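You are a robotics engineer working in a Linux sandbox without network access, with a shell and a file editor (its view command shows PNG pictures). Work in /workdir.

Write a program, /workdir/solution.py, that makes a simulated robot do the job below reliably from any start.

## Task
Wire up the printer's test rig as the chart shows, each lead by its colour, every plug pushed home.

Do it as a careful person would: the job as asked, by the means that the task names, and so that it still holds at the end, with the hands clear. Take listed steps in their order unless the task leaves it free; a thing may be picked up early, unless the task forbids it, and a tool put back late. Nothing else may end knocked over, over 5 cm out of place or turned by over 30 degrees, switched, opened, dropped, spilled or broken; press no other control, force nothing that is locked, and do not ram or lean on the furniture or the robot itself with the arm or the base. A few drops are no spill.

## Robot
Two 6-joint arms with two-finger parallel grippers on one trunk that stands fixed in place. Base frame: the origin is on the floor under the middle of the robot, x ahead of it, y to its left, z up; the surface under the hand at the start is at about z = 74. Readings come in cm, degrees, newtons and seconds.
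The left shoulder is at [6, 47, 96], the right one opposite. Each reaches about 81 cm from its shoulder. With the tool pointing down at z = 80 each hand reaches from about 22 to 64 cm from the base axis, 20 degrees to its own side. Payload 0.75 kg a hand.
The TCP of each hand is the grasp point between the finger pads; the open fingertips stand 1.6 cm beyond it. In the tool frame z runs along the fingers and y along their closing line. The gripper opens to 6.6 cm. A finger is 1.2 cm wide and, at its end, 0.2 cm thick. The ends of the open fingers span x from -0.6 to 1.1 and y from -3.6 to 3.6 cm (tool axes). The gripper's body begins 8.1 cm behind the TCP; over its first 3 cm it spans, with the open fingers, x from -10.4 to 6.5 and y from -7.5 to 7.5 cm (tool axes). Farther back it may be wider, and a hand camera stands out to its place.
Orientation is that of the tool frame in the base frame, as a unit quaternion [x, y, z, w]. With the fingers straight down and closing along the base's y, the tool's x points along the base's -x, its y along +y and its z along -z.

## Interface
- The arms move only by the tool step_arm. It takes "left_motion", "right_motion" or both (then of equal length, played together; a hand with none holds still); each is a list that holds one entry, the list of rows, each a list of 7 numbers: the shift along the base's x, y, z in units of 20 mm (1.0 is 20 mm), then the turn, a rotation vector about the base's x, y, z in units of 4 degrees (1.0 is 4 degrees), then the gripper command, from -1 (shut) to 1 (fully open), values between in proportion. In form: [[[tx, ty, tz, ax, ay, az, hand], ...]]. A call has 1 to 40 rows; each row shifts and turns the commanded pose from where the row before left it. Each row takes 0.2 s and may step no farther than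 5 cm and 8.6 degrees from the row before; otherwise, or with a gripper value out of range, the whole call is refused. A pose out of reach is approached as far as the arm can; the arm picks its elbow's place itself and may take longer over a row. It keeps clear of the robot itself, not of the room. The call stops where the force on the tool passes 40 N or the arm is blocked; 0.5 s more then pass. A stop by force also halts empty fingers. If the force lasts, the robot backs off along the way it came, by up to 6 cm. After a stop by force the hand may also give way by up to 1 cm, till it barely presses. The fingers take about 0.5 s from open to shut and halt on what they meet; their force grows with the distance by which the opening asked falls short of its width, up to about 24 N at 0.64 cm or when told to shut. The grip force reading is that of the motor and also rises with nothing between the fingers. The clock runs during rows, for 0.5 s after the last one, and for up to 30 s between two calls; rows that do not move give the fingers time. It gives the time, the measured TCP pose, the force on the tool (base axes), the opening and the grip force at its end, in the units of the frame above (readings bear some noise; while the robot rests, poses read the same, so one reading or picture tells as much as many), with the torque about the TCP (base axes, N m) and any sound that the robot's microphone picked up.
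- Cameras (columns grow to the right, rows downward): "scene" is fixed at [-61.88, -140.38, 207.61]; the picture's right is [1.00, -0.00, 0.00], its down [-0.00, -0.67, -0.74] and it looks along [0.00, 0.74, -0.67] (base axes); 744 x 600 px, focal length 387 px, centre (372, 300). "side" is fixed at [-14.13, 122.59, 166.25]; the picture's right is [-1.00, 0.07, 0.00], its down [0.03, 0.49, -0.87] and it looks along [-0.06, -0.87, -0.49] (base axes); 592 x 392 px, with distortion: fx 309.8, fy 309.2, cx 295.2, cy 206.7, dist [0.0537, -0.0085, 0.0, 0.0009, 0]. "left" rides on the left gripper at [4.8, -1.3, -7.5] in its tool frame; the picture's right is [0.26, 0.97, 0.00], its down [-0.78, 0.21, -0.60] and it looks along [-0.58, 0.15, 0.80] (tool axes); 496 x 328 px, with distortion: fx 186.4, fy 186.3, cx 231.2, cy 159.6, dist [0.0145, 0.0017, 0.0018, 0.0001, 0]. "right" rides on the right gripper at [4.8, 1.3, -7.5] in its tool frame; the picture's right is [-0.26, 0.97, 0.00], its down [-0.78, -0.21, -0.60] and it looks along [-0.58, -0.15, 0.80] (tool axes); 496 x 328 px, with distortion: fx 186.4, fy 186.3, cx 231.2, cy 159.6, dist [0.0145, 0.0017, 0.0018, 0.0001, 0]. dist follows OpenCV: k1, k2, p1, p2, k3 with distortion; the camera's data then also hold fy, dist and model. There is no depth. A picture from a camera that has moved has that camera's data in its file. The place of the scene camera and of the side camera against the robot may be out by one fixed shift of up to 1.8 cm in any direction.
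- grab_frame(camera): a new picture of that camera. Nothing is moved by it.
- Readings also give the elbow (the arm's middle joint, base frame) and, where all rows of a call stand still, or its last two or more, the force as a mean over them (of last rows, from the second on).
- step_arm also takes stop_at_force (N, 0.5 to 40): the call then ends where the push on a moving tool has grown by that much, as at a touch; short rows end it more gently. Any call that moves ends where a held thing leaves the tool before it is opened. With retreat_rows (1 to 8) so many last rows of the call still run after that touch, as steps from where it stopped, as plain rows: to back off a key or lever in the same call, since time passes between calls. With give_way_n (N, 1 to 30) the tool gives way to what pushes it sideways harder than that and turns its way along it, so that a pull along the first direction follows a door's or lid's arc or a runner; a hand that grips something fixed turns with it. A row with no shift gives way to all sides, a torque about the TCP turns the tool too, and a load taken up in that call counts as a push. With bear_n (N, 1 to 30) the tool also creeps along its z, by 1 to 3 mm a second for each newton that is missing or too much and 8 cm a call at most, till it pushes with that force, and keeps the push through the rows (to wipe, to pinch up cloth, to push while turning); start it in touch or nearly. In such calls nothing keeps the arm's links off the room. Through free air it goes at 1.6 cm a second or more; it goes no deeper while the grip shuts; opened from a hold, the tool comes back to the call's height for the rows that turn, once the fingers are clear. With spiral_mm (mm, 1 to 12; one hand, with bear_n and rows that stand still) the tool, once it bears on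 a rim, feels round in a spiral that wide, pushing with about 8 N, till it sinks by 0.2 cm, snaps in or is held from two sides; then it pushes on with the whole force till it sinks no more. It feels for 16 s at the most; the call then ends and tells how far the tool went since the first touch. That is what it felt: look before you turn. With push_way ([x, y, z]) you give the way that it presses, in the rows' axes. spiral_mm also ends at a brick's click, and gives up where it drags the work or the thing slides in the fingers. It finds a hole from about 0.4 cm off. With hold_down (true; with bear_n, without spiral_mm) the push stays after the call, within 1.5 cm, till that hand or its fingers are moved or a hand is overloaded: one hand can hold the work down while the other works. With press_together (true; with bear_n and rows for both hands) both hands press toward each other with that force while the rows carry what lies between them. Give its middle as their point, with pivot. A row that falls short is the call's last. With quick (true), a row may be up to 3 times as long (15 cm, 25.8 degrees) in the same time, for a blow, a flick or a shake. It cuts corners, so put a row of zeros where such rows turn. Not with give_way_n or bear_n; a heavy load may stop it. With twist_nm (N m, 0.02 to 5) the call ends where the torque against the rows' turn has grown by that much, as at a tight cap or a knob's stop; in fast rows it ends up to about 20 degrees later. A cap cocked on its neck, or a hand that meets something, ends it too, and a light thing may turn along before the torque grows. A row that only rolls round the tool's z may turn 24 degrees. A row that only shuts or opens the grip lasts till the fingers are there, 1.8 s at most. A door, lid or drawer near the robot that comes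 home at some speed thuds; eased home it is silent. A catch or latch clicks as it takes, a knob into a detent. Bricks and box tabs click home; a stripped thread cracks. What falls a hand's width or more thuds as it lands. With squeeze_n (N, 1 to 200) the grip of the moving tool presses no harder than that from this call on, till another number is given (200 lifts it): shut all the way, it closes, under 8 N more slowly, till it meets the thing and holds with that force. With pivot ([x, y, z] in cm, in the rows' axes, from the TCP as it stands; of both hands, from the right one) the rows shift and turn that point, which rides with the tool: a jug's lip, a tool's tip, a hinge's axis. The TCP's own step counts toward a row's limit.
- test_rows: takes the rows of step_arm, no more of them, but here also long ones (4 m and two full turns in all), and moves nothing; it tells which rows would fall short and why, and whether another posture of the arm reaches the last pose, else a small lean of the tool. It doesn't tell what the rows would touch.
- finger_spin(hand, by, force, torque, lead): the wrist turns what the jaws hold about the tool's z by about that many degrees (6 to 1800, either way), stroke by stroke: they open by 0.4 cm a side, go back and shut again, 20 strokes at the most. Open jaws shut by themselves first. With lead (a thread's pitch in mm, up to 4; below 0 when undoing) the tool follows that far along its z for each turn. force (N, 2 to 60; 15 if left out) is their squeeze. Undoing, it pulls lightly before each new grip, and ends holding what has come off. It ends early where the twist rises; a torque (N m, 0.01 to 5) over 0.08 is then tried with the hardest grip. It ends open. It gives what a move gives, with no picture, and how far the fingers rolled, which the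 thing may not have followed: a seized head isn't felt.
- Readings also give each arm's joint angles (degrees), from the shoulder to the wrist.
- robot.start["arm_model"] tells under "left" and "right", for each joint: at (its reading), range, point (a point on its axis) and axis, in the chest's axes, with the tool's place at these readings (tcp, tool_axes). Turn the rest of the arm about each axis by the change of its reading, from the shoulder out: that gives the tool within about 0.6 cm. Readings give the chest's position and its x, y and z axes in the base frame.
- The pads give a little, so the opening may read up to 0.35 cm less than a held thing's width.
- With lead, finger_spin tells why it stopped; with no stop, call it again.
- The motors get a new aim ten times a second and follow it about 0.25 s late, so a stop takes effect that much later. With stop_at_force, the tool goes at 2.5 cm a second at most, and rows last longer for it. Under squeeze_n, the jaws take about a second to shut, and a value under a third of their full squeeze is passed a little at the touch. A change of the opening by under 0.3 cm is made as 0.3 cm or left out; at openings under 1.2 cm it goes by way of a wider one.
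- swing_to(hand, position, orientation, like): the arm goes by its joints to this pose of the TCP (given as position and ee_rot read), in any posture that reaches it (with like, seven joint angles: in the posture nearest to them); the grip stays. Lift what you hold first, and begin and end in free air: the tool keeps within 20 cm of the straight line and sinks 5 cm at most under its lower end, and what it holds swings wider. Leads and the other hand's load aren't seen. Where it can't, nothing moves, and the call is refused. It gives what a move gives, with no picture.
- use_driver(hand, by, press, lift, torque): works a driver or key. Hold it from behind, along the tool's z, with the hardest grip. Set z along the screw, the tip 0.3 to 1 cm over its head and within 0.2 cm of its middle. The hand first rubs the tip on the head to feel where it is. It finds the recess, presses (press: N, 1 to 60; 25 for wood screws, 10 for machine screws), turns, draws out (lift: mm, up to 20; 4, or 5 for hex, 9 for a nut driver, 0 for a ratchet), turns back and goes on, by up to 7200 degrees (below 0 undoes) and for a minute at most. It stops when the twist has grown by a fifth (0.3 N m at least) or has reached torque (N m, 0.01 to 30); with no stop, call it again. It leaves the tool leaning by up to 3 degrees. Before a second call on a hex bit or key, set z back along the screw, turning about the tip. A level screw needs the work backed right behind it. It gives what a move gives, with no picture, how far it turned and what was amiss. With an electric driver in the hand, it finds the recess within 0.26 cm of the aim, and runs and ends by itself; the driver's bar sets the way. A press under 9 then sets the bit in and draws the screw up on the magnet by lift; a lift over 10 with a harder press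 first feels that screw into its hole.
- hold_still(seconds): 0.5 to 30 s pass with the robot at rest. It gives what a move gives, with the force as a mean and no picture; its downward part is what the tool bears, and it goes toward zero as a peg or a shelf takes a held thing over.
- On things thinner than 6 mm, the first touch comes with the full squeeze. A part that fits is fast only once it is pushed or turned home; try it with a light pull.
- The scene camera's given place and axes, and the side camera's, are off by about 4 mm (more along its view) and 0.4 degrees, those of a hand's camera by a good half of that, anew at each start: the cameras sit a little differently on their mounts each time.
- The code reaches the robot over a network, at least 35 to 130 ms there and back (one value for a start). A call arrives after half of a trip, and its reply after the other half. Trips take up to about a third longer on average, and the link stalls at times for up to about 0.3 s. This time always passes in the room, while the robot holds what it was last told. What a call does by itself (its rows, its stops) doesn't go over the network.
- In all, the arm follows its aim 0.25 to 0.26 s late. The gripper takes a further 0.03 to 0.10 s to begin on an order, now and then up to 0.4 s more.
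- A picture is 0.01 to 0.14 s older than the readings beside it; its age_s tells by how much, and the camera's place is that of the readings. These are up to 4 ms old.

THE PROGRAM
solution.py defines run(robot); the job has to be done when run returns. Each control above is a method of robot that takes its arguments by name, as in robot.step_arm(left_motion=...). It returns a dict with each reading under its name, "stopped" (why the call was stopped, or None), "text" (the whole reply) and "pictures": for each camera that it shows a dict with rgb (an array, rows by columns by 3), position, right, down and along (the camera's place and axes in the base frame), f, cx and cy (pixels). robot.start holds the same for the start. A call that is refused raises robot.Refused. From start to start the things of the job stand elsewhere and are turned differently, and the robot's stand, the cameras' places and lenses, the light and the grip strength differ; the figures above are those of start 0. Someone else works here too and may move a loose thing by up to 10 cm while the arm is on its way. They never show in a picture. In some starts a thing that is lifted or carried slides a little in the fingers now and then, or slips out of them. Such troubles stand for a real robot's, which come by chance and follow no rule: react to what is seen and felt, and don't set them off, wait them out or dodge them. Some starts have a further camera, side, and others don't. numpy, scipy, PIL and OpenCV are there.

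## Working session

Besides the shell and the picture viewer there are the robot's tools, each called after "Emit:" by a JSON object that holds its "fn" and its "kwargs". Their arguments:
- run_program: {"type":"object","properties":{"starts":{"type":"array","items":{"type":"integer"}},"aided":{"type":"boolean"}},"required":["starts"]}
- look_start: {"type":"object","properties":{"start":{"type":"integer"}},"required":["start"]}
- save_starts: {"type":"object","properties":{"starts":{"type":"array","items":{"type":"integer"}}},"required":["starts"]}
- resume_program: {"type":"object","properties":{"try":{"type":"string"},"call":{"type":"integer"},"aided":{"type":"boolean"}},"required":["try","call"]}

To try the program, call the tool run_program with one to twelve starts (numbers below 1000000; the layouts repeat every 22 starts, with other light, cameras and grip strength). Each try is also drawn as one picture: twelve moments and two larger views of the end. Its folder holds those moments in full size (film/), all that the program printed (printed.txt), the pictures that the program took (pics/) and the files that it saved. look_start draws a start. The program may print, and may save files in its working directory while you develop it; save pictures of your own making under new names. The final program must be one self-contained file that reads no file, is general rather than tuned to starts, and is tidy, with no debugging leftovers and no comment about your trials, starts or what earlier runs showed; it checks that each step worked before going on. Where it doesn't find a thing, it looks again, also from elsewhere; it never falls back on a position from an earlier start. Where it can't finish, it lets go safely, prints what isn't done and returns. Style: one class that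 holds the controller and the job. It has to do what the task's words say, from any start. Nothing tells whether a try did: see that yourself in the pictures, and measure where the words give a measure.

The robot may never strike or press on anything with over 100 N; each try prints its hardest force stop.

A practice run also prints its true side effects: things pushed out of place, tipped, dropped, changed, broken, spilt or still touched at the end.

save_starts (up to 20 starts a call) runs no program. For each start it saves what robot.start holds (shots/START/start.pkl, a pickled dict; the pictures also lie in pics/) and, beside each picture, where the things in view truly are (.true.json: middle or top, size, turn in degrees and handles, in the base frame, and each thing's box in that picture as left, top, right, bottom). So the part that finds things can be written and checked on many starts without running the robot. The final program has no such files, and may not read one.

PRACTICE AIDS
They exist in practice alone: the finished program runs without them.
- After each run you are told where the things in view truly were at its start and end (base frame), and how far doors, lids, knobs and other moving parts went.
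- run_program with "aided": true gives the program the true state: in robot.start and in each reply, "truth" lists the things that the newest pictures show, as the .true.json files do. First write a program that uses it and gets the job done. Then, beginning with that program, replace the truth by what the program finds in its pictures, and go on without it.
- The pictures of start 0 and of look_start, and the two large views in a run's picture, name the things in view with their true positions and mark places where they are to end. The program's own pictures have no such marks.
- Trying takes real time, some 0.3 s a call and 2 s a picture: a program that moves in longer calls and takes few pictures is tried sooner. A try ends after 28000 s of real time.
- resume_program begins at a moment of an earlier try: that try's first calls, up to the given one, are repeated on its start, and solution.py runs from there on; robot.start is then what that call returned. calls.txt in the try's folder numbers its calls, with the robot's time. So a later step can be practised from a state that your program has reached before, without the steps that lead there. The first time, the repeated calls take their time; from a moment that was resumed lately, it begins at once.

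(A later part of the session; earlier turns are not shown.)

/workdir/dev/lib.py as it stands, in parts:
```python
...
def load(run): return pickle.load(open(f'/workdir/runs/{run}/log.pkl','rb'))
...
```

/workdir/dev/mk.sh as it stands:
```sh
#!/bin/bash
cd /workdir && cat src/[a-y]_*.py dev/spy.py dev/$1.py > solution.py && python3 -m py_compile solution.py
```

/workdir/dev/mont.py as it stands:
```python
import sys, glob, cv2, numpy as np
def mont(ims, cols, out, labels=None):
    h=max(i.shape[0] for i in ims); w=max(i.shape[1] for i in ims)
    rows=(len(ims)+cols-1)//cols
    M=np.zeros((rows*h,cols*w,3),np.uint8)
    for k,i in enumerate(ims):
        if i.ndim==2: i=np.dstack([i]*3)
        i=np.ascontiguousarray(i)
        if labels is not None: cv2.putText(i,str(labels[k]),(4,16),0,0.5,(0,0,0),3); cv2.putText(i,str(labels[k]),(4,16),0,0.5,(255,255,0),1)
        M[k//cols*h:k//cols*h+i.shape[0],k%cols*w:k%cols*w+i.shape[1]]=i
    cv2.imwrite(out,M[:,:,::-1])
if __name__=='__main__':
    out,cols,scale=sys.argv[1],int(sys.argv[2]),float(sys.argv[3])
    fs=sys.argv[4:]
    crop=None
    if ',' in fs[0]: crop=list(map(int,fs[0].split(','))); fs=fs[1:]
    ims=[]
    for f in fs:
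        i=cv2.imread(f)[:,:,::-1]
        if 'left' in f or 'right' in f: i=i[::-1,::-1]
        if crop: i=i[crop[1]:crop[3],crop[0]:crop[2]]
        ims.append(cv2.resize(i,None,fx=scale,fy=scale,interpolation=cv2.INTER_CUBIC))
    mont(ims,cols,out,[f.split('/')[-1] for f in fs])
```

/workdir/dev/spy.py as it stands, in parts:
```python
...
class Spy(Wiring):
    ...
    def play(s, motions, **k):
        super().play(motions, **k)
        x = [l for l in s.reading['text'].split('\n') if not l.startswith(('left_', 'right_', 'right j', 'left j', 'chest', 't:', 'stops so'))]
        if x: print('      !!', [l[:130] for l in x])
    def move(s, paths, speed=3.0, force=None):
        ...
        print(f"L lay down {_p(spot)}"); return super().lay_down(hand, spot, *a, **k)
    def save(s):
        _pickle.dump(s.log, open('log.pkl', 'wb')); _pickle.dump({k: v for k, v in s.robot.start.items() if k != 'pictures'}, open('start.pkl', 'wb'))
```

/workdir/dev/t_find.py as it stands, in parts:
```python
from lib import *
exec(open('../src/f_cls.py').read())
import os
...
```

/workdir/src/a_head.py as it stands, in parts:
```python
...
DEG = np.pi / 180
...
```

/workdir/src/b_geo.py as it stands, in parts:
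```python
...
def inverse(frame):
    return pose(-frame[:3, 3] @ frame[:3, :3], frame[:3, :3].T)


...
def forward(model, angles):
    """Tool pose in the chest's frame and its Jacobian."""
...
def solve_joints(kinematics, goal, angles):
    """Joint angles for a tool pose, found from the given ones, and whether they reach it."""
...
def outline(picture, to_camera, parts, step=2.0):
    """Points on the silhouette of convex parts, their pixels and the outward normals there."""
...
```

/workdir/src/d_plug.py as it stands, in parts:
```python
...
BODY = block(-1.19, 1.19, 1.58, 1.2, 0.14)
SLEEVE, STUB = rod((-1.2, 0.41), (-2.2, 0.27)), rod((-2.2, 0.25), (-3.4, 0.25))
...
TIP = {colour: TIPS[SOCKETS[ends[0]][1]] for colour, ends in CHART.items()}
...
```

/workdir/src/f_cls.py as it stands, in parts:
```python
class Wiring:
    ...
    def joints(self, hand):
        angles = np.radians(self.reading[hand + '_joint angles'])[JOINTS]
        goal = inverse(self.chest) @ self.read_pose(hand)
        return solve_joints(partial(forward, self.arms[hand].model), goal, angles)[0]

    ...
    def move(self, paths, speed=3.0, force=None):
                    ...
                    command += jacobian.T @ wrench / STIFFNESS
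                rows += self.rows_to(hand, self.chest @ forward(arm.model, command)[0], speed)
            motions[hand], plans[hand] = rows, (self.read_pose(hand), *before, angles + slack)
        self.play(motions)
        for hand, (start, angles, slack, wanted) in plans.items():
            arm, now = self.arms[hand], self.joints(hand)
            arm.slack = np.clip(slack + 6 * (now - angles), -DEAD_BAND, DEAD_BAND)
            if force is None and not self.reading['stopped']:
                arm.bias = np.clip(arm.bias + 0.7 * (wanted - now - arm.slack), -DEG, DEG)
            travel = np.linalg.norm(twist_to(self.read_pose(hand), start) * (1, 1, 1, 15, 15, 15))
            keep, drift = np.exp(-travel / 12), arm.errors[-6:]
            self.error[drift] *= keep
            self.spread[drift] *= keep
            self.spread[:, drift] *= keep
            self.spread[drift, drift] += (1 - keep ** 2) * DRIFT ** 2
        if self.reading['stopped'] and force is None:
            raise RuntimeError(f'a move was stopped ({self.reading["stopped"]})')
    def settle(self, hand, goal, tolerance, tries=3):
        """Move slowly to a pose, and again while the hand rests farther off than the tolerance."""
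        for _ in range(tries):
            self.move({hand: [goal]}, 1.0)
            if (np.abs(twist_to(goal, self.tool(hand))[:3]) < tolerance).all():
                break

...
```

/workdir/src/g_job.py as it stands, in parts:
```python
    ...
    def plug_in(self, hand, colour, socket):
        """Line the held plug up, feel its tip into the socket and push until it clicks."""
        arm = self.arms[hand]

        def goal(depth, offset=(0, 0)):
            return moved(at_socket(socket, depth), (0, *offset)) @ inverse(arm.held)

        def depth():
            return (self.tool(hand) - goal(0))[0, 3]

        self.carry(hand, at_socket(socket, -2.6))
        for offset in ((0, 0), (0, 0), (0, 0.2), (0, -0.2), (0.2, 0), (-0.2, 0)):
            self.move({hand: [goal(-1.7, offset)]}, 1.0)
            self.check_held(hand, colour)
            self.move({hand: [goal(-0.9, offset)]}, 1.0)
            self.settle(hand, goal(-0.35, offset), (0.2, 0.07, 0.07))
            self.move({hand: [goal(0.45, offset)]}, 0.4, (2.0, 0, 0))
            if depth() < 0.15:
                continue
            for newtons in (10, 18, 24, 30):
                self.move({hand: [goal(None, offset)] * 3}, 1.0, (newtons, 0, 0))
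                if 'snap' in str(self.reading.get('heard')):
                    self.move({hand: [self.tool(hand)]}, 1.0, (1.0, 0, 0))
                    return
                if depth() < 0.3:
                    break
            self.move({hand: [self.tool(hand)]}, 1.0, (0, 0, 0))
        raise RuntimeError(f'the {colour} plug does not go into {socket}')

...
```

```bash
cd /workdir; head -62 runs/012_start5/printed.txt | cut -c1-200; grep -E "^(J|L|Setb|END)" runs/012_start5/printed.txt | cut -c1-160;  grep -E "^(S|J|L|Setb|END)" runs/012_start2/printed.txt | cut -c1-220
```

```text
     [0] find_rig l fit 0.97 243 [-3.09 -2.9   0.31 -0.07 -2.45 -0.06]
     [1] find_rig r fit 0.97 237 [ 0.56  0.98  0.24  0.72 -0.81 -1.34]
     [2] <genexpr> l fit 0.99 73 [ 0.06  0.09 -0.05  0.01 -0.16 -0.05]
     [3] <genexpr> r fit 0.99 98 [-0.2   0.02 -0.18 -0.04 -0.03 -0.01]
S [9] call 24 t 17 blu(-6,30,-35|86) blu(-9,26,-35|86) bla(-9,15,29|87) bla(-7,10,28|86) yel(-8,3,14|90) yel(-7,-2,13|77) gre(-9,-7,1|90) gre(-9,-12,-1|92) red(-6,-24,-21|85) red(-8,-29,-20|91)
J green [ -9.   -12.15] -> E MOTOR cost 0.0 hind 0.00
  pick right pitch 25
     [10] pick_up r fit 0.96 77 [-0.01 -0.01  0.01 -0.13  0.05 -0.34]
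       pick_up green 1.00 62 tw [ 0.02 -0.   -0.02  0.35  0.64 -0.13] at [ -8.98 -12.08   0.57] ypr [0.6 1.3 0.9]
         pick_up FNone err [-0.07  0.09  0.07] [-0.2  0.  -0.1] f [-6.1, -6.4, 1.7] g 2.99 
     [11] pick_up r fit 1.00 48 [ 0.01  0.01 -0.03 -0.   -0.03 -0.08]
       pick_up green 1.00 63 tw [-0.01  0.01 -0.04 -0.01 -0.36 -0.16] at [ -8.99 -12.07   0.54] ypr [0.4 1.  0.9]
         settle FNone err [ 0.06 -0.08  0.02] [0.4 0.1 0.3] f [2.2, 2.2, 1.7] g 2.4 
         settle FNone err [ 0.04 -0.06  0.03] [-0.   0.3 -0.1] f [-4.2, -7.4, 3.0] g 2.4 
       gap 0.0 1.48
         carry FNone err [-0.14 -0.22 -0.32] [-0.3  0.2 -0.3] f [-2.1, -2.6, 2.7] g 1.48 
         plug_in FNone err [0.02 0.22 0.15] [ 0.2 -0.1  0.3] f [-6.4, -6.3, 1.9] g 1.48 tip [-1.68  0.24  0.16]
     [12] check_held r fit 0.88 92 [-0.03 -0.04  0.04 -0.03  0.14  0.09]
       check_held green 1.00 48 tw [ 0.   -0.01  0.02  0.17 -0.39 -0.58] at [ -3.81 -15.82   3.61] ypr [-0.2 -0.4  0.4]
         plug_in FNone err [-0.05  0.02  0.02] [ 0.  -0.1 -0.2] f [-8.2, -6.4, 2.0] g 1.48 tip [-0.95  0.01  0.03]
         settle FNone err [0.05 0.1  0.03] [ 0.1 -0.1 -0.1] f [-7.9, -6.7, 2.0] g 1.48 tip [-0.3   0.1   0.04]
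         settle FNone err [0.06 0.11 0.03] [-0.1 -0.1  0.2] f [3.5, 4.7, -0.9] g 1.48 tip [-0.29  0.12  0.04]
         settle FNone err [-0.31 -0.2  -0.44] [-0.3  0.4  0.1] f [7.8, 5.7, -3.2] g 1.48 tip [-0.67 -0.21 -0.46]
         plug_in F2.0 err [-0.41 -0.54 -0.02] [-0.2  0.9 -0.5] f [-16.7, -10.6, 0.9] g 1.48 tip [ 0.02 -0.57 -0.06]
         plug_in FNone err [ 0.08 -0.07  0.59] [ 0.5 -0.3 -0.3] f [7.9, 7.7, -3.7] g 1.48 tip [-1.61 -0.07  0.61]
     [13] check_held r fit 0.89 106 [ 0.03  0.    0.01  0.02  0.04 -0.07]
       check_held green 0.96 46 tw [-0.   -0.    0.    0.06 -0.02 -0.07] at [ -3.68 -16.06   4.01] ypr [-0.5 -0.3  0.6]
         plug_in FNone err [ 0.02 -0.    0.31] [ 0.3 -0.1 -0.1] f [-7.5, -6.6, 2.2] g 1.48 tip [-0.88  0.    0.31]
         settle FNone err [0.02 0.01 0.02] [ 0.2  0.1 -0.1] f [-8.7, -6.8, 1.6] g 1.48 tip [-0.33  0.02  0.02]
         plug_in F2.0 err [-0.29  0.02 -0.03] [-0.3  0.3  0.2] f [-16.3, -9.6, 5.2] g 1.48 tip [ 0.16  0.02 -0.04]
         plug_in F10 err [-0.3  -0.02 -0.02] [-0.5  0.4 -0. ] f [-25.1, -9.3, 4.3] g 1.48 tip [ 0.55 -0.03 -0.04]
      !! ['heard: snap']
         plug_in F18 err [ 0.11 -0.08 -0.03] [-0.2  0.1  0.2] f [-29.0, -4.7, 1.8] g 1.48 tip [ 0.96 -0.08 -0.04]
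         plug_in F1.0 err [-0.02  0.    0.  ] [ 0.1 -0.1 -0.1] f [-7.4, -5.3, 4.6] g 1.48 tip [ 0.94 -0.08 -0.03]
       gap 2.4 2.38
         let_go FNone err [ 0.01 -0.17 -0.2 ] [-0.3  0.2  0.1] f [6.4, 5.2, -3.9] g 2.38 
S [19] call 58 t 54 blu(-6,30,-35|86) blu(-9,26,-35|87) bla(-9,15,29|86) bla(-7,10,29|87) yel(-8,3,13|89) yel(-7,-2,13|75) gre(-8,-6,32|90) red(-6,-24,-20|86) red(-8,-29,-19|91)
J black [-6.76 10.48] -> POWER cost 0.0 hind 0.00
  pick left pitch 25
     [20] pick_up l fit 0.99 81 [-0.01 -0.08 -0.    0.08 -0.06  0.08]
       pick_up black 0.68 44 tw [ 0.   -0.01  0.02 -1.12 -0.07 -0.12] at [-6.76 10.48  0.62] ypr [29.2  0.3 -1.5]
         pick_up FNone err [ 0.17 -0.36  0.21] [-0.3 -0.4 -0.3] f [-6.3, 7.5, 1.9] g 2.99 
     [21] pick_up l fit 0.96 51 [ 0.01 -0.01  0.   -0.03 -0.05 -0.02]
       pick_up black 0.82 56 tw [-0.02  0.02 -0.    1.65 -0.03  0.09] at [-6.78 10.5   0.62] ypr [29.3 -0.5 -0.1]
         settle FNone err [ 0.15 -0.07  0.02] [-0.3  0.  -0. ] f [1.3, -0.6, 2.5] g 2.4 
         settle FNone err [-0.24 -0.19  0.06] [-0.1  0.2 -0.3] f [0.5, 1.2, 3.2] g 2.4 
         settle FNone err [-0.11 -0.21 -0.04] [ 0.1 -0.1 -0.2] f [-6.0, 6.6, 2.9] g 2.4 
       gap 0.0 1.5
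         carry FNone err [ 0.01  0.19 -0.04] [-0.2 -0.2 -0.1] f [-0.9, 1.5, 2.3] g 1.5 
         plug_in FNone err [-0.11 -0.    0.04] [0. 0. 0.] f [-7.7, 7.2, 2.1] g 1.5 tip [-1.81 -0.    0.04]
     [22] check_held l fit 0.88 83 [-0.02 -0.01 -0.06 -0.02  0.02 -0.02]
       check_held black 0.90 28 tw [ 0.01  0.01  0.03  0.16 -0.65 -0.21] at [-4.02  8.5   3.41] ypr [-0.2 -0.6  0.2]
         plug_in FNone err [-0.09 -0.09  0.13] [-0.1  0.1  0.4] f [-6.8, 7.6, 2.1] g 1.5 tip [-0.99 -0.07  0.13]
         settle FNone err [-0.01 -0.03 -0.01] [ 0.  -0.1 -0. ] f [-8.1, 8.1, 1.6] g 1.5 tip [-0.36 -0.04 -0.01]
         plug_in F2.0 err [-0.12  0.   -0.02] [ 0.   0.2 -0.3] f [-14.4, 8.6, 4.3] g 1.5 tip [ 0.32 -0.01 -0.03]
      !! ['heard: snap']
         plug_in F10 err [ 0.1  -0.03 -0.06] [-0.1 -0.1 -0.1] f [-19.2, 5.1, 2.3] g 1.48 tip [ 1.05 -0.04 -0.05]
         plug_in F1.0 err [-0.02  0.02  0.04] [0.1 0.2 0. ] f [-13.4, 9.6, 5.9] g 1.48 tip [ 1.03 -0.02 -0.02]
       gap 2.4 2.38
         let_go FNone err [ 0.09  0.33 -0.36] [0.5 0.1 0.4] f [6.8, -5.8, -3.6] g 2.38 
S [28] call 85 t 84 blu(-6,30,-34|86) blu(-9,26,-35|87) bla(-8,16,34|86) yel(-8,3,14|89) yel(-7,-2,15|76) gre(-8,-6,34|89) red(-6,-24,-20|85) red(-8,-29,-19|91)
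J blue [-9.33 25.84] -> X cost 1.3 hind 0.21
J green [ -9.   -12.15] -> E MOTOR cost 0.0 hind 0.00
J black [-6.76 10.48] -> POWER cost 0.0 hind 0.00
J blue [-9.33 25.84] -> X cost 1.3 hind 0.21
J green [-7.61 -6.2 ] -> E cost 1.6 hind 0.00
L lay down [ -7.  -10.7   0.6] ypr [0. 0. 0.]
J red [ -5.91 -23.99] -> HEAT cost 0.0 hind 0.00
J red [ -7.79 -27.41] -> HEATER cost -0.7 hind 0.00
J yellow [-7.2  -1.45] -> FAN cost 0.0 hind 0.00
J green [-2.12 -8.75] -> E cost 1.1 hind 0.02
J yellow [-11.1   -2.24] -> FAN PORT cost -0.7 hind 0.00
L lay down [-11.1   -2.24   0.6 ] ypr [71.1  1.8  0.8]
Setback: the yellow plug does not go into FAN PORT.
J yellow [-11.34  -2.48] -> FAN PORT cost 0.3 hind 0.00
L lay down [-11.34  -2.48   0.6 ] ypr [76.6  0.2 -0.1]
Setback: the yellow plug does not go into FAN PORT.
J yellow [-11.64  -2.89] -> FAN PORT cost 1.3 hind 0.00
J blue [-6.31 27.19] -> X MOTOR cost 1.4 hind 0.00
J black [-7.89 16.47] -> 24 V SUPPLY cost 3.3 hind 0.67
END seated 10 failures {'yellow': 2} t 576.7
S [9] call 24 t 18 blu(-8,31,15|84) blu(-7,26,15|82) bla(-8,16,-9|83) bla(-9,11,-9|86) yel(-9,1,20|91) yel(-7,-3,19|81) gre(-10,-9,-14|90) gre(-11,-14,-18|92) red(-7,-22,-29|91) red(-10,-26,-30|86)
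J black [-8.55 11.1 ] -> POWER cost 0.0 hind 0.00
S [18] call 53 t 51 blu(-8,31,15|80) blu(-7,26,14|82) bla(-6,17,22|83) yel(-9,1,19|92) yel(-7,-3,21|80) gre(-10,-9,-14|88) gre(-11,-14,-18|92) red(-7,-22,-32|92) red(-10,-26,-31|87)
J green [-10.61 -14.21] -> E MOTOR cost 0.0 hind 0.00
S [27] call 80 t 84 blu(-8,31,15|85) blu(-7,26,15|81) bla(-6,17,22|84) yel(-9,1,24|90) yel(-7,-3,33|77) gre(-8,-7,4|90) red(-7,-22,-29|91) red(-10,-26,-30|89)
J blue [-6.67 26.04] -> X cost 0.1 hind 0.02
S [40] call 136 t 145 blu(-8,28,58|84) bla(-6,17,22|84) yel(-9,1,24|89) yel(-7,-3,29|79) gre(-8,-7,4|86) red(-7,-22,-30|91) red(-10,-26,-30|88)
J black [-5.94 17.02] -> 24 V SUPPLY cost 1.2 hind 0.00
S [49] call 162 t 174 blu(-5,31,47|80) yel(-9,1,24|89) yel(-7,-3,29|80) gre(-8,-7,4|90) red(-7,-22,-29|91) red(-10,-26,-31|87)
J blue [-4.62 31.46] -> X MOTOR cost -0.1 hind 0.10
L lay down [-4.62 31.46  0.59] ypr [47.2  0.  -0.3]
Setback: the blue plug does not go into X MOTOR.
S [63] call 224 t 240 blu(-5,31,50|84) yel(-9,1,24|90) yel(-7,-3,30|76) gre(-8,-7,5|89) red(-7,-22,-30|91) red(-10,-26,-30|89)
J blue [-4.83 31.27] -> X MOTOR cost 1.1 hind 0.12
S [72] call 252 t 271 yel(-9,1,24|90) yel(-7,-3,28|82) gre(-8,-7,4|91) red(-7,-22,-29|91) red(-10,-26,-31|91)
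J green [-8.24 -7.43] -> E cost 1.5 hind 0.00
S [84] call 302 t 324 yel(-9,2,23|78) yel(-7,1,35|74) red(-7,-22,-31|92) red(-10,-26,-30|91)
J red [ -7.17 -21.81] -> HEAT cost 0.0 hind 0.00
S [94] call 339 t 367 yel(-9,2,24|78) yel(-7,1,36|79) red(-9,-26,-54|89)
J red [ -9.42 -25.84] -> HEATER cost -0.7 hind 0.00
L lay down [ -9.42 -25.84   0.6 ] ypr [-53.5   0.1   0.2]
Setback: the red plug does not go into HEATER.
S [108] call 406 t 439 yel(-9,2,24|78) yel(-7,1,35|79) red(-10,-26,-60|91)
J red [ -9.73 -25.83] -> HEATER cost 0.3 hind 0.00
L lay down [ -9.73 -25.83   0.6 ] ypr [-60.1   0.    0.2]
Setback: the red plug does not go into HEATER.
S [122] call 473 t 511 yel(-9,2,23|78) yel(-7,1,35|79) red(-10,-26,-61|91)
J red [ -9.65 -25.67] -> HEATER cost 1.3 hind 0.00
S [134] call 526 t 568 yel(-9,2,23|77) yel(-7,1,35|82)
J yellow [-6.95  0.77] -> FAN cost 0.7 hind 0.12
Setback: the fingers did not close on the yellow plug.
S [142] call 546 t 590 yel(-9,2,28|83) yel(-7,1,38|80)
J yellow [-7.09  1.12] -> FAN cost 1.8 hind 0.13
Setback: the fingers did not close on the yellow plug.
S [150] call 567 t 612 yel(-10,3,37|88) yel(-7,1,38|90)
J yellow [-7.23  1.34] -> FAN cost 2.0 hind 0.00
L lay down [-7.23  1.34  0.6 ] ypr [37.8  1.8 -0.7]
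Setback: the yellow plug does not go into FAN.
S [164] call 633 t 687 yel(-8,1,51|84) yel(-8,-2,24|77)
J yellow [-7.59 -1.93] -> FAN cost 5.6 hind 0.43
L lay down [-7.59 -1.93  0.6 ] ypr [23.7  0.8 -0.2]
Setback: the yellow plug does not sit right in the fingers.
S [173] call 660 t 721 yel(-13,-12,78|80) yel(-5,-26,-8|87)
J yellow [ -4.87 -26.29] -> FAN cost 4.0 hind 0.00
L lay down [ -4.87 -26.29   0.6 ] ypr [-7.9  0.3  0.2]
Setback: a move was stopped (stopped in row 7 (right hand): the held thing left the tool; the commanded pose is now the measured one).
END seated 8 failures {'blue': 1, 'red': 2, 'yellow': 5} t 743.0
```

```bash
cd /workdir; cat > dev/job.sh <<'E'
#!/bin/bash
# job.sh run n : print the n-th job's log
awk -v n=$2 '/^J /{k++} k==n' /workdir/runs/$1/printed.txt | sed 's/  */ /g; s/FNone //' | cut -c1-170
E
chmod +x dev/job.sh; dev/job.sh 012_start2 9 | head -40; dev/job.sh 012_start2 5 | head -32
```

```text
J red [ -9.42 -25.84] -> HEATER cost -0.7 hind 0.00
 pick right pitch 25
 [95] pick_up r fit 0.89 36 [-0.03 0.12 0.01 0.04 -0.14 0.08]
 pick_up red 1.00 60 tw [ 0. -0. -0. 0.63 0.45 -0.15] at [ -9.48 -25.86 0.59] ypr [-54.8 1.8 1.1]
 pick_up err [-0.01 -0.15 0.66] [ 0.1 -0.5 -0.7] f [0.6, 1.8, 2.3] g 3.0 
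 [96] pick_up r fit 0.98 21 [ 0.01 -0.01 0.01 -0.01 -0.02 0. ]
 pick_up red 1.00 66 tw [ 0.01 -0.01 -0.01 -0.31 -0.06 -0.09] at [ -9.47 -25.87 0.58] ypr [-54.9 1.5 1. ]
 settle err [ 0.24 -0.05 0.66] [ 0.1 -0.6 -0.2] f [-4.5, -7.3, 3.0] g 2.39 
 settle err [-0. 0.27 0.6 ] [ 0.5 -0.4 -0.3] f [-4.3, -5.5, 2.3] g 2.39 
 settle err [-0.04 0.14 0.54] [ 0.1 -0.4 0. ] f [-0.1, 0.8, 0.5] g 2.39 
 settle err [0.14 0.07 0.64] [ 0.1 -0.5 0. ] f [-5.5, -6.1, 3.0] g 2.39 
 settle err [0.23 0.13 0.61] [ 0.2 -0.5 -0.1] f [-2.6, -2.6, 2.0] g 2.39 
 gap 0.0 1.48
 carry err [0.2 0. 0.66] [ 1.8 0.2 -0.3] f [1.1, 1.9, 3.8] g 1.48 
 plug_in err [0.2 0.17 0.86] [ 1.1 -0.3 0. ] f [-6.0, -5.1, 2.2] g 1.48 tip [-1.49 0.21 0.88]
 [97] check_held r fit 0.63 70 [-0.02 -0.05 0.01 -0.19 0.04 -0.06]
 check_held red 1.00 52 tw [-0.05 0.02 -0.02 0.6 -0.46 0.51] at [ -4.06 -22.82 4.25] ypr [ 0.5 -0.7 1.5]
 plug_in err [0.24 0.31 1.01] [ 0.9 -0.9 0.1] f [-5.4, -5.8, 2.0] g 1.48 tip [-0.63 0.35 1.06]
 settle err [0.31 0.17 0.99] [ 0.9 -0.5 -0.2] f [-6.5, -6.1, 2.5] g 1.48 tip [-0.03 0.19 1.02]
 settle err [0.3 0.19 0.87] [ 1.1 -0.6 -0.3] f [0.7, 1.0, 3.7] g 1.48 tip [-0.03 0.21 0.9 ]
 settle err [-0.01 -0.08 0.52] [ 0.3 -0.2 -0.2] f [0.2, -1.0, 0.7] g 1.48 tip [-0.36 -0.08 0.53]
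 plug_in F2.0 err [-0.46 0.31 0.55] [0.2 0.1 0.1] f [-13.4, -7.1, 5.7] g 1.48 tip [-0.01 0.32 0.54]
 plug_in err [0.18 0.24 0.89] [ 0.9 -0.8 -0. ] f [7.0, 6.0, -3.4] g 1.48 tip [-1.49 0.27 0.94]
 [98] check_held r fit 0.61 68 [-0.01 -0.04 -0. -0.07 0.07 -0.08]
 check_held red 1.00 51 tw [-0.01 0. 0. 0.03 -0.52 -0.11] at [ -4.01 -22.77 4.3 ] ypr [-0.2 -1.2 0.8]
 plug_in err [0.05 0.35 0.86] [ 1.1 -0.5 -0.1] f [-5.8, -5.4, 1.9] g 1.48 tip [-0.84 0.38 0.88]
 settle err [0.15 0.32 0.85] [ 0.6 -0.6 0. ] f [-5.9, -6.4, 2.5] g 1.48 tip [-0.18 0.34 0.88]
 settle err [0.11 0.17 0.67] [ 0.7 -0.6 0. ] f [0.1, -0.1, 1.6] g 1.48 tip [-0.21 0.19 0.71]
 settle err [0.18 0.19 0.78] [ 0.7 -0.5 -0.3] f [-5.2, -4.8, 1.4] g 1.48 tip [-0.15 0.19 0.81]
 plug_in F2.0 err [-0.49 0.4 0.69] [0.6 0.1 0.3] f [-12.3, -7.5, 2.5] g 1.48 tip [-0.04 0.43 0.69]
 plug_in err [0.36 0.09 0.92] [ 0.7 -0.5 -0.1] f [7.2, 6.8, -4.1] g 1.48 tip [-1.33 0.11 1.14]
 [99] check_held r fit 0.62 69 [-0.01 -0.02 0. 0.02 0.05 -0.1 ]
 check_held red 1.00 51 tw [-0.01 0. 0.01 0.31 0.08 -0.05] at [ -3.85 -22.9 4.53] ypr [-0.2 -0.4 1. ]
 plug_in err [-0.14 0.29 0.73] [ 0.9 -0.6 0.1] f [-5.5, -5.6, 2.0] g 1.48 tip [-1.02 0.32 0.96]
 settle err [0.15 0.18 0.83] [ 0.8 -0.5 -0.2] f [-5.1, -6.5, 1.6] g 1.48 tip [-0.18 0.19 1.06]
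 settle err [0.26 0.26 0.78] [ 0.6 -0.6 0.1] f [-4.2, -3.4, 3.3] g 1.48 tip [-0.07 0.28 1.01]
 settle err [0.08 0.07 0.55] [ 0.5 -0.5 0.2] f [2.6, 2.0, 1.1] g 1.48 tip [-0.26 0.09 0.78]
 plug_in F2.0 err [-0.49 0.12 0.49] [ 0.2 0.4 -0.2] f [-12.7, -4.6, 3.6] g 1.48 tip [-0.05 0.11 0.67]
 plug_in err [0.2 0.22 0.69] [ 0.7 -0.5 -0.4] f [6.8, 6.0, -4.6] g 1.48 tip [-1.48 0.22 0.52]
 [100] check_held r fit 0.66 68 [-0.02 -0.02 0.04 -0.06 -0. 0. ]
J blue [-4.62 31.46] -> X MOTOR cost -0.1 hind 0.10
 pick left pitch 25
 [50] pick_up l fit 0.66 24 [-0.01 -0.02 0.03 -0.11 0.03 0.04]
 pick_up blue 1.00 61 tw [ 0.01 0.02 -0.02 -0.85 0.16 0.16] at [-4.63 31.48 0.57] ypr [48.7 1.5 -1.5]
 pick_up err [ 0.12 -0.11 0.09] [0. 0. 0.1] f [-5.6, 0.5, 4.0] g 3.05 
 [51] pick_up l fit 0.63 16 [ 0.04 -0.05 0.02 -0.04 0.03 0.02]
 pick_up blue 1.00 65 tw [-0.07 0.08 0.01 1.05 0.45 0.12] at [-4.71 31.56 0.58] ypr [48.8 1. -0.4]
 settle err [ 0.07 0.05 -0.08] [-0. 0.3 0.3] f [2.3, -1.1, 3.5] g 2.45 
 settle err [0.11 0.01 0.15] [-0.1 -0.4 -0. ] f [2.8, 0.6, 5.8] g 2.45 
 settle err [0.11 0.03 0.1 ] [ 0.1 -0.3 -0.1] f [0.3, 1.7, 5.4] g 2.46 
 gap 0.0 1.5
 carry err [-0.33 -0.31 -0.13] [-0. 0.3 -0.9] f [1.4, -0.6, 3.0] g 1.5 
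 plug_in err [ 0.14 -0.05 -0.1 ] [ 0.2 -0.1 -0. ] f [-5.6, 5.0, 3.4] g 1.5 tip [-1.55 -0.05 -0.1 ]
 [52] check_held l fit 0.60 49 [-0.13 -0. 0.06 -0.16 -0.12 -0.04]
 check_held blue 1.00 53 tw [-0.19 0.02 -0.05 -0.64 -0.46 0.75] at [-3.84 17.97 3.25] ypr [ 0.7 -0.5 -0.4]
 plug_in err [ 0.08 0.05 -0.02] [0. 0.2 0.3] f [-6.3, 3.1, 2.1] g 1.5 tip [-0.83 0.07 -0.03]
 settle err [-0.01 0.01 -0.09] [ 0. 0. -0.1] f [-6.6, 4.0, 2.9] g 1.5 tip [-0.36 0.01 -0.09]
 settle err [ 0.06 -0. -0.04] [ 0. -0.1 -0.2] f [0.0, -0.4, -2.0] g 1.5 tip [-0.28 -0.01 -0.03]
 plug_in F2.0 err [-0.35 -0.03 0.19] [-0.2 0.1 0.3] f [-12.0, 4.3, 3.8] g 1.5 tip [ 0.1 -0.03 0.19]
 plug_in err [ 0.08 -0.08 0.54] [-0.1 -0.3 0.4] f [6.6, -2.6, -3.9] g 1.5 tip [-1.61 -0.07 0.56]
 [53] check_held l fit 0.47 55 [-0.05 -0. 0.02 0.02 -0.06 0.03]
 check_held blue 0.98 52 tw [-0.05 -0.01 0.03 0.03 0.19 -0.02] at [-3.76 17.91 3.98] ypr [ 0.3 -0.1 -0.1]
 plug_in err [-0.14 -0.11 0.15] [-0.5 -0. 0.1] f [-7.1, 3.2, 2.7] g 1.5 tip [-1.04 -0.12 0.15]
 settle err [-0.09 0.05 -0.1 ] [ 0.3 -0. 0.3] f [-6.9, 3.3, 1.7] g 1.5 tip [-0.44 0.07 -0.1 ]
 settle err [ 0.01 -0.14 -0.05] [-0.2 -0. 0.1] f [-3.1, 1.8, -1.5] g 1.5 tip [-0.34 -0.14 -0.05]
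 settle err [ 0.11 0.08 -0.01] [ 0.1 -0. -0.2] f [4.6, -4.8, -4.6] g 1.5 tip [-0.24 0.07 -0. ]
 plug_in F2.0 err [-0.38 0.21 0.17] [0.3 0.3 0.2] f [-12.6, 5.9, 4.5] g 1.5 tip [0.07 0.22 0.16]
 plug_in err [-0.1 0.18 0.35] [ 0.2 -0.2 0. ] f [6.3, -3.4, -3.4] g 1.5 tip [-1.79 0.19 0.56]
 [54] check_held l fit 0.53 53 [-0.12 -0.02 0.05 -0.04 -0.11 -0.01]
 check_held blue 1.00 53 tw [-0.03 -0. 0.03 -0.06 0.57 0.27] at [-3.92 18.18 3.98] ypr [0.3 0.3 0.1]
 plug_in err [-0.18 -0.14 -0. ] [-0.1 0.1 0. ] f [-4.6, 3.6, 2.6] g 1.5 tip [-1.08 -0.14 0.19]
 settle err [0.01 0.14 0.11] [ 0. -0.1 -0.1] f [-6.7, 2.6, 2.0] g 1.5 tip [-0.34 0.13 0.32]
```

```bash
cd /workdir; cat > dev/show.py <<'E'
from lib import *
log=load(sys.argv[1]); cols,sc=int(sys.argv[2]),float(sys.argv[3]); idx=eval(sys.argv[4]); crop=list(map(int,sys.argv[5].split(','))) if len(sys.argv)>5 else None; ims=[]
for i in idx:
    l=log[i]; im=cv2.resize(l['pic']['rgb'],None,fx=sc,fy=sc,interpolation=cv2.INTER_CUBIC); P=[p for p in l['plugs'] if p[3]!='find_plugs']
    if P and sc>1:
        p=max(P,key=lambda p:p[2])
        for q in outline(l['pic'],inverse(l['tool']@l['camera'])@p[1],[BODY,SLEEVE,TIP[p[0]]],3)[1]: cv2.circle(im,np.int32((q+.5)*sc),0 if sc<2 else 1,(0,255,255),-1)
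    im=im[::-1,::-1]
    if crop: im=im[int(crop[1]*sc):int(crop[3]*sc),int(crop[0]*sc):int(crop[2]*sc)]
    ims.append(im)
mont(ims,cols,'/workdir/v/a.png',[f"{i} {log[i]['tag']}" for i in idx])
E
cd dev; python3 show.py 012_start2 3 1 "[57,97,98,129,145,153,159,167,168]"
```

```text
(no output)
```

View /workdir/v/a.png

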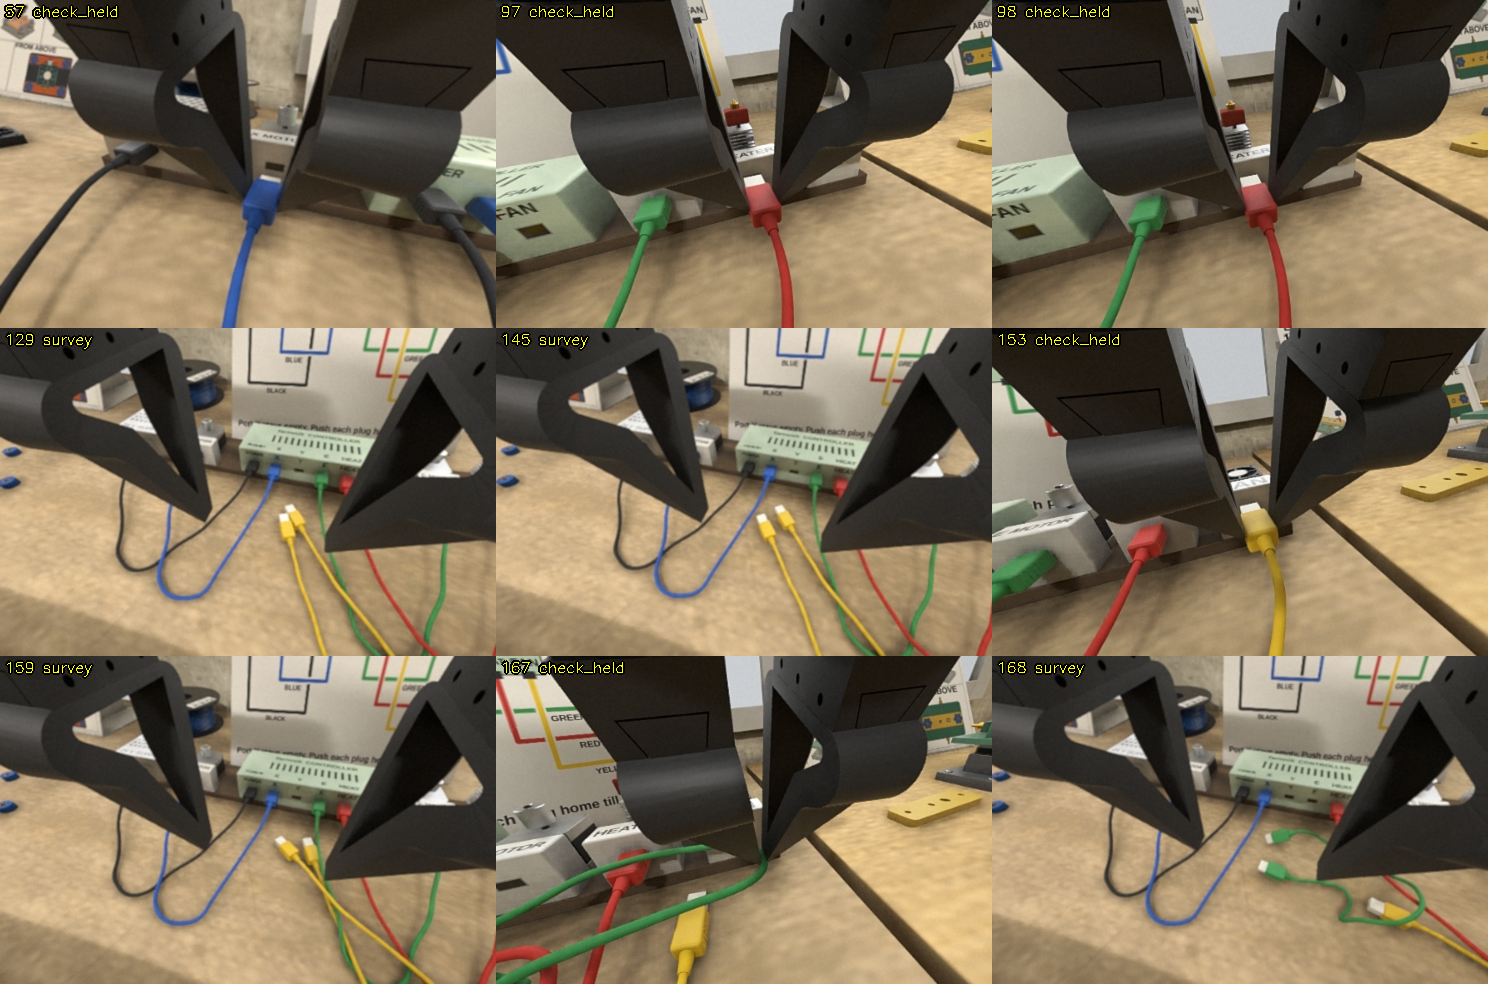

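```bash
cd /workdir; python3 - <<'E'
s=open('dev/spy.py').read()
s=s.replace("""        super().play(motions, **k)
""","""        super().play(motions, **k); fr = _sys._getframe(1); force = fr.f_locals.get('force'); who = fr.f_back.f_back.f_code.co_name if fr.f_code.co_name == 'move' else 'gap'
        for h in motions:
            a = s.arms[h]; q = s.joints(h); s.moves.append(dict(h=h, who=who, force=force, q=q, c=solve_joints(partial(forward, a.model), inverse(s.chest) @ a.aim, q)[0], J=forward(a.model, q)[1], W=np.r_[s.reading[h + '_wrist_force'], s.reading[h + '_moment']], bias=a.bias.copy(), call=s.calls, rows=len(motions[h]), t=s.reading['t'], held=a.held is not None))
""").replace("    def save(s):\n","    def save(s):\n        _pickle.dump(s.moves, open('moves.pkl', 'wb'))\n")
open('dev/spy.py','w').write(s)
s=open('src/f_cls.py').read()
s=s.replace("arm.bias = np.clip(arm.bias + 0.7 * (wanted - now - arm.slack), -DEG, DEG)","arm.bias += 0.7 * (wanted - now - arm.slack)")
open('src/f_cls.py','w').write(s)
s=open('src/g_job.py').read()
s=s.replace("""            self.move({hand: [goal(-0.9, offset)]}, 1.0)
            self.settle(hand, goal(-0.35, offset), (0.2, 0.07, 0.07))
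""","""            for gap in (1.1, 0.65, 0.3):
                self.move({hand: [goal(-gap, offset)]}, 1.0)
""")
open('src/g_job.py','w').write(s)
E
dev/mk.sh e9
```

```text
(no output)
```

Emit:
{"fn": "run_program", "kwargs": {"starts": [0,2,3,7], "aided": true}}

```text
start 0: the program ran to its end; ended at 419 s after 409 calls; force stops 7, the hardest at 51 N; side effects: none; picture: runs/013_start0/film.png
truly, at the start (base frame, cm): black lead middle [37.4, 6.6, 74.3]; black plug middle [46.2, 14.7, 74.6], turned -59.0 degrees; black plug middle [48.7, 10.4, 74.6], turned -59.0 degrees; blue lead middle [38.7, 31.0, 74.3]; blue plug middle [49.7, 35.7, 74.6], turned -79.0 degrees; blue plug middle [50.6, 30.8, 74.6], turned -79.0 degrees; green lead middle [31.6, -5.3, 74.4]; green plug middle [42.9, -8.9, 74.6], turned -121.0 degrees; green plug middle [40.3, -13.4, 74.6], turned -121.0 degrees; red lead middle [36.8, -30.5, 74.3]; red plug middle [48.1, -26.2, 74.6], turned -81.0 degrees; red plug middle [48.8, -31.1, 74.6], turned -81.0 degrees; yellow lead middle [34.6, -7.1, 74.4]; yellow plug middle [43.2, 1.2, 74.6], turned -60.0 degrees; yellow plug middle [46.0, -3.0, 74.6], turned -58.0 degrees; thumb nut middle [41.5, 47.0, 74.5], turned -90.0 degrees
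truly, at the end (base frame, cm): black lead middle [41.5, 19.3, 75.6]; black plug middle [50.8, 32.0, 77.0], turned -49.0 degrees; black plug middle [52.2, 10.5, 77.4], turned -91.0 degrees; blue lead middle [39.1, 30.7, 74.5]; blue plug middle [50.6, 30.8, 74.6], turned -97.0 degrees; blue plug middle [50.4, 31.3, 75.8], turned -76.0 degrees; green lead middle [39.3, -7.6, 74.6]; green plug middle [50.2, -7.4, 76.1], turned -93.0 degrees; red lead middle [41.5, -11.8, 75.7]; red plug middle [52.5, -3.1, 77.4], turned -90.0 degrees; red plug middle [52.4, -21.0, 77.4], turned -91.0 degrees; yellow lead middle [41.1, -4.2, 75.5]; yellow plug middle [52.1, -6.3, 77.3], turned -98.0 degrees; yellow plug middle [51.1, -8.4, 74.7], turned -118.0 degrees; thumb nut middle [41.5, 47.0, 74.5], turned -90.0 degrees; hot end fan middle [53.0, 48.5, 74.5], turned -105.0 degrees

start 2: the program ran to its end; ended at 451 s after 416 calls; force stops 0; side effects: none; picture: runs/013_start2/film.png
truly, at the start (base frame, cm): black lead middle [28.9, 22.6, 74.3]; black plug middle [40.8, 23.0, 74.6], turned -100.0 degrees; black plug middle [39.9, 18.1, 74.6], turned -100.0 degrees; blue lead middle [29.9, 32.5, 74.3]; blue plug middle [40.4, 38.0, 74.6], turned -75.0 degrees; blue plug middle [41.8, 33.2, 74.6], turned -75.0 degrees; green lead middle [27.2, -1.8, 74.3]; green plug middle [38.9, -2.3, 74.6], turned -104.0 degrees; green plug middle [37.8, -7.4, 74.6], turned -107.0 degrees; red lead middle [29.9, -11.4, 74.3]; red plug middle [41.4, -15.2, 74.6], turned -120.0 degrees; red plug middle [38.9, -19.5, 74.6], turned -120.0 degrees; yellow lead middle [29.3, 2.3, 74.4]; yellow plug middle [39.5, 8.6, 74.6], turned -71.0 degrees; yellow plug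 middle [41.3, 4.0, 74.6], turned -70.0 degrees; thumb nut middle [36.5, 52.0, 74.5], turned -90.0 degrees
truly, at the end (base frame, cm): black lead middle [36.7, 25.1, 75.6]; black plug middle [47.3, 35.0, 77.4], turned -90.0 degrees; black plug middle [47.3, 15.5, 77.4], turned -90.0 degrees; blue lead middle [36.0, 18.5, 75.8]; blue plug middle [47.3, 25.0, 77.4], turned -90.0 degrees; blue plug middle [47.3, 12.1, 77.4], turned -90.0 degrees; green lead middle [35.1, -10.1, 75.0]; green plug middle [42.1, -0.1, 74.6], turned -46.0 degrees; green plug middle [47.2, -9.0, 77.4], turned -90.0 degrees; red lead middle [36.9, -8.3, 76.0]; red plug middle [47.5, 1.9, 77.4], turned -90.0 degrees; red plug middle [47.4, -16.0, 77.4], turned -90.0 degrees; yellow lead middle [37.0, -11.8, 75.9]; yellow plug middle [47.4, -1.6, 77.4], turned -88.0 degrees; yellow plug middle [47.4, -23.0, 77.4], turned -90.0 degrees; thumb nut middle [36.5, 52.0, 74.5], turned -90.0 degrees

start 3: the program ran to its end; ended at 443 s after 414 calls; force stops 0; side effects: rig black lead is still touched; picture: runs/013_start3/film.png
truly, at the start (base frame, cm): black lead middle [38.3, 22.7, 74.3]; black plug middle [50.2, 24.1, 74.6], turned -95.0 degrees; black plug middle [49.7, 19.1, 74.6], turned -96.0 degrees; blue lead middle [30.9, 30.8, 74.3]; blue plug middle [42.6, 32.7, 74.6], turned -93.0 degrees; blue plug middle [42.4, 27.7, 74.6], turned -93.0 degrees; green lead middle [28.8, 3.5, 74.3]; green plug middle [40.3, 6.5, 74.6], turned -88.0 degrees; green plug middle [40.5, 1.5, 74.6], turned -88.0 degrees; red lead middle [31.2, -23.8, 74.3]; red plug middle [40.9, -16.6, 74.6], turned -66.0 degrees; red plug middle [43.0, -21.2, 74.6], turned -66.0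 degrees; yellow lead middle [35.6, 6.0, 74.5]; yellow plug middle [45.0, 13.3, 74.6], turned -65.0 degrees; yellow plug middle [47.1, 8.8, 74.6], turned -65.0 degrees; thumb nut middle [41.5, 52.0, 74.5], turned -90.0 degrees
truly, at the end (base frame, cm): black lead middle [46.3, 23.1, 79.6]; black plug middle [52.2, 34.7, 77.5], turned -78.0 degrees; black plug middle [52.3, 15.5, 77.4], turned -90.0 degrees; blue lead middle [41.2, 19.9, 76.1]; blue plug middle [52.3, 25.0, 77.4], turned -90.0 degrees; blue plug middle [52.2, 12.1, 77.4], turned -92.0 degrees; green lead middle [41.2, -1.3, 75.7]; green plug middle [52.2, 5.3, 77.4], turned -90.0 degrees; green plug middle [52.2, -9.0, 77.4], turned -91.0 degrees; red lead middle [41.5, -6.9, 75.8]; red plug middle [52.4, 1.9, 77.4], turned -91.0 degrees; red plug middle [52.5, -16.0, 77.4], turned -90.0 degrees; yellow lead middle [34.1, 3.9, 75.1]; yellow plug middle [43.9, 12.7, 74.6], turned -53.0 degrees; yellow plug middle [39.5, 4.5, 75.5], turned -92.0 degrees; extruder cover middle [54.5, -45.0, 74.4], turned -84.0 degrees

start 7: the program ran to its end; ended at 460 s after 433 calls; force stops 0; side effects: none; picture: runs/013_start7/film.png
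truly, at the start (base frame, cm): black lead middle [38.1, 16.3, 74.4]; black plug middle [48.0, 22.8, 74.6], turned -68.0 degrees; black plug middle [50.0, 18.2, 74.6], turned -68.0 degrees; blue lead middle [33.5, 45.6, 74.3]; blue plug middle [45.3, 44.6, 74.6], turned -107.0 degrees; blue plug middle [43.8, 39.8, 74.6], turned -107.0 degrees; green lead middle [28.2, -4.6, 74.3]; green plug middle [37.9, 2.2, 74.6], turned -67.0 degrees; green plug middle [39.9, -2.4, 74.6], turned -67.0 degrees; red lead middle [37.9, -17.6, 74.3]; red plug middle [49.0, -13.0, 74.6], turned -79.0 degrees; red plug middle [50.0, -17.9, 74.6], turned -79.0 degrees; yellow lead middle [35.3, 12.0, 74.3]; yellow plug middle [47.3, 13.1, 74.6], turned -96.0 degrees; yellow plug middle [46.7, 8.1, 74.6], turned -96.0 degrees; star nut middle [45.5, -36.5, 74.6], turned -70.0 degrees
truly, at the end (base frame, cm): black lead middle [41.6, 29.5, 75.1]; black plug middle [52.2, 40.0, 77.4], turned -89.0 degrees; black plug middle [51.4, 17.4, 74.6], turned -113.0 degrees; blue lead middle [33.5, 45.6, 74.3]; blue plug middle [45.3, 44.6, 74.6], turned -107.0 degrees; blue plug middle [43.8, 39.8, 74.6], turned -107.0 degrees; green lead middle [41.1, 2.7, 75.6]; green plug middle [52.1, 10.2, 77.4], turned -85.0 degrees; green plug middle [52.2, -4.0, 77.4], turned -90.0 degrees; red lead middle [38.7, -8.3, 75.3]; red plug middle [46.7, 0.6, 74.7], turned -74.0 degrees; red plug middle [52.4, -11.0, 77.4], turned -90.0 degrees; yellow lead middle [35.4, 17.6, 74.3]; yellow plug middle [47.8, 17.1, 74.6], turned -138.0 degrees; yellow plug middle [39.3, 3.0, 74.6], turned -142.0 degrees; thumb nut middle [41.5, 57.0, 74.5], turned -90.0 degrees
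```

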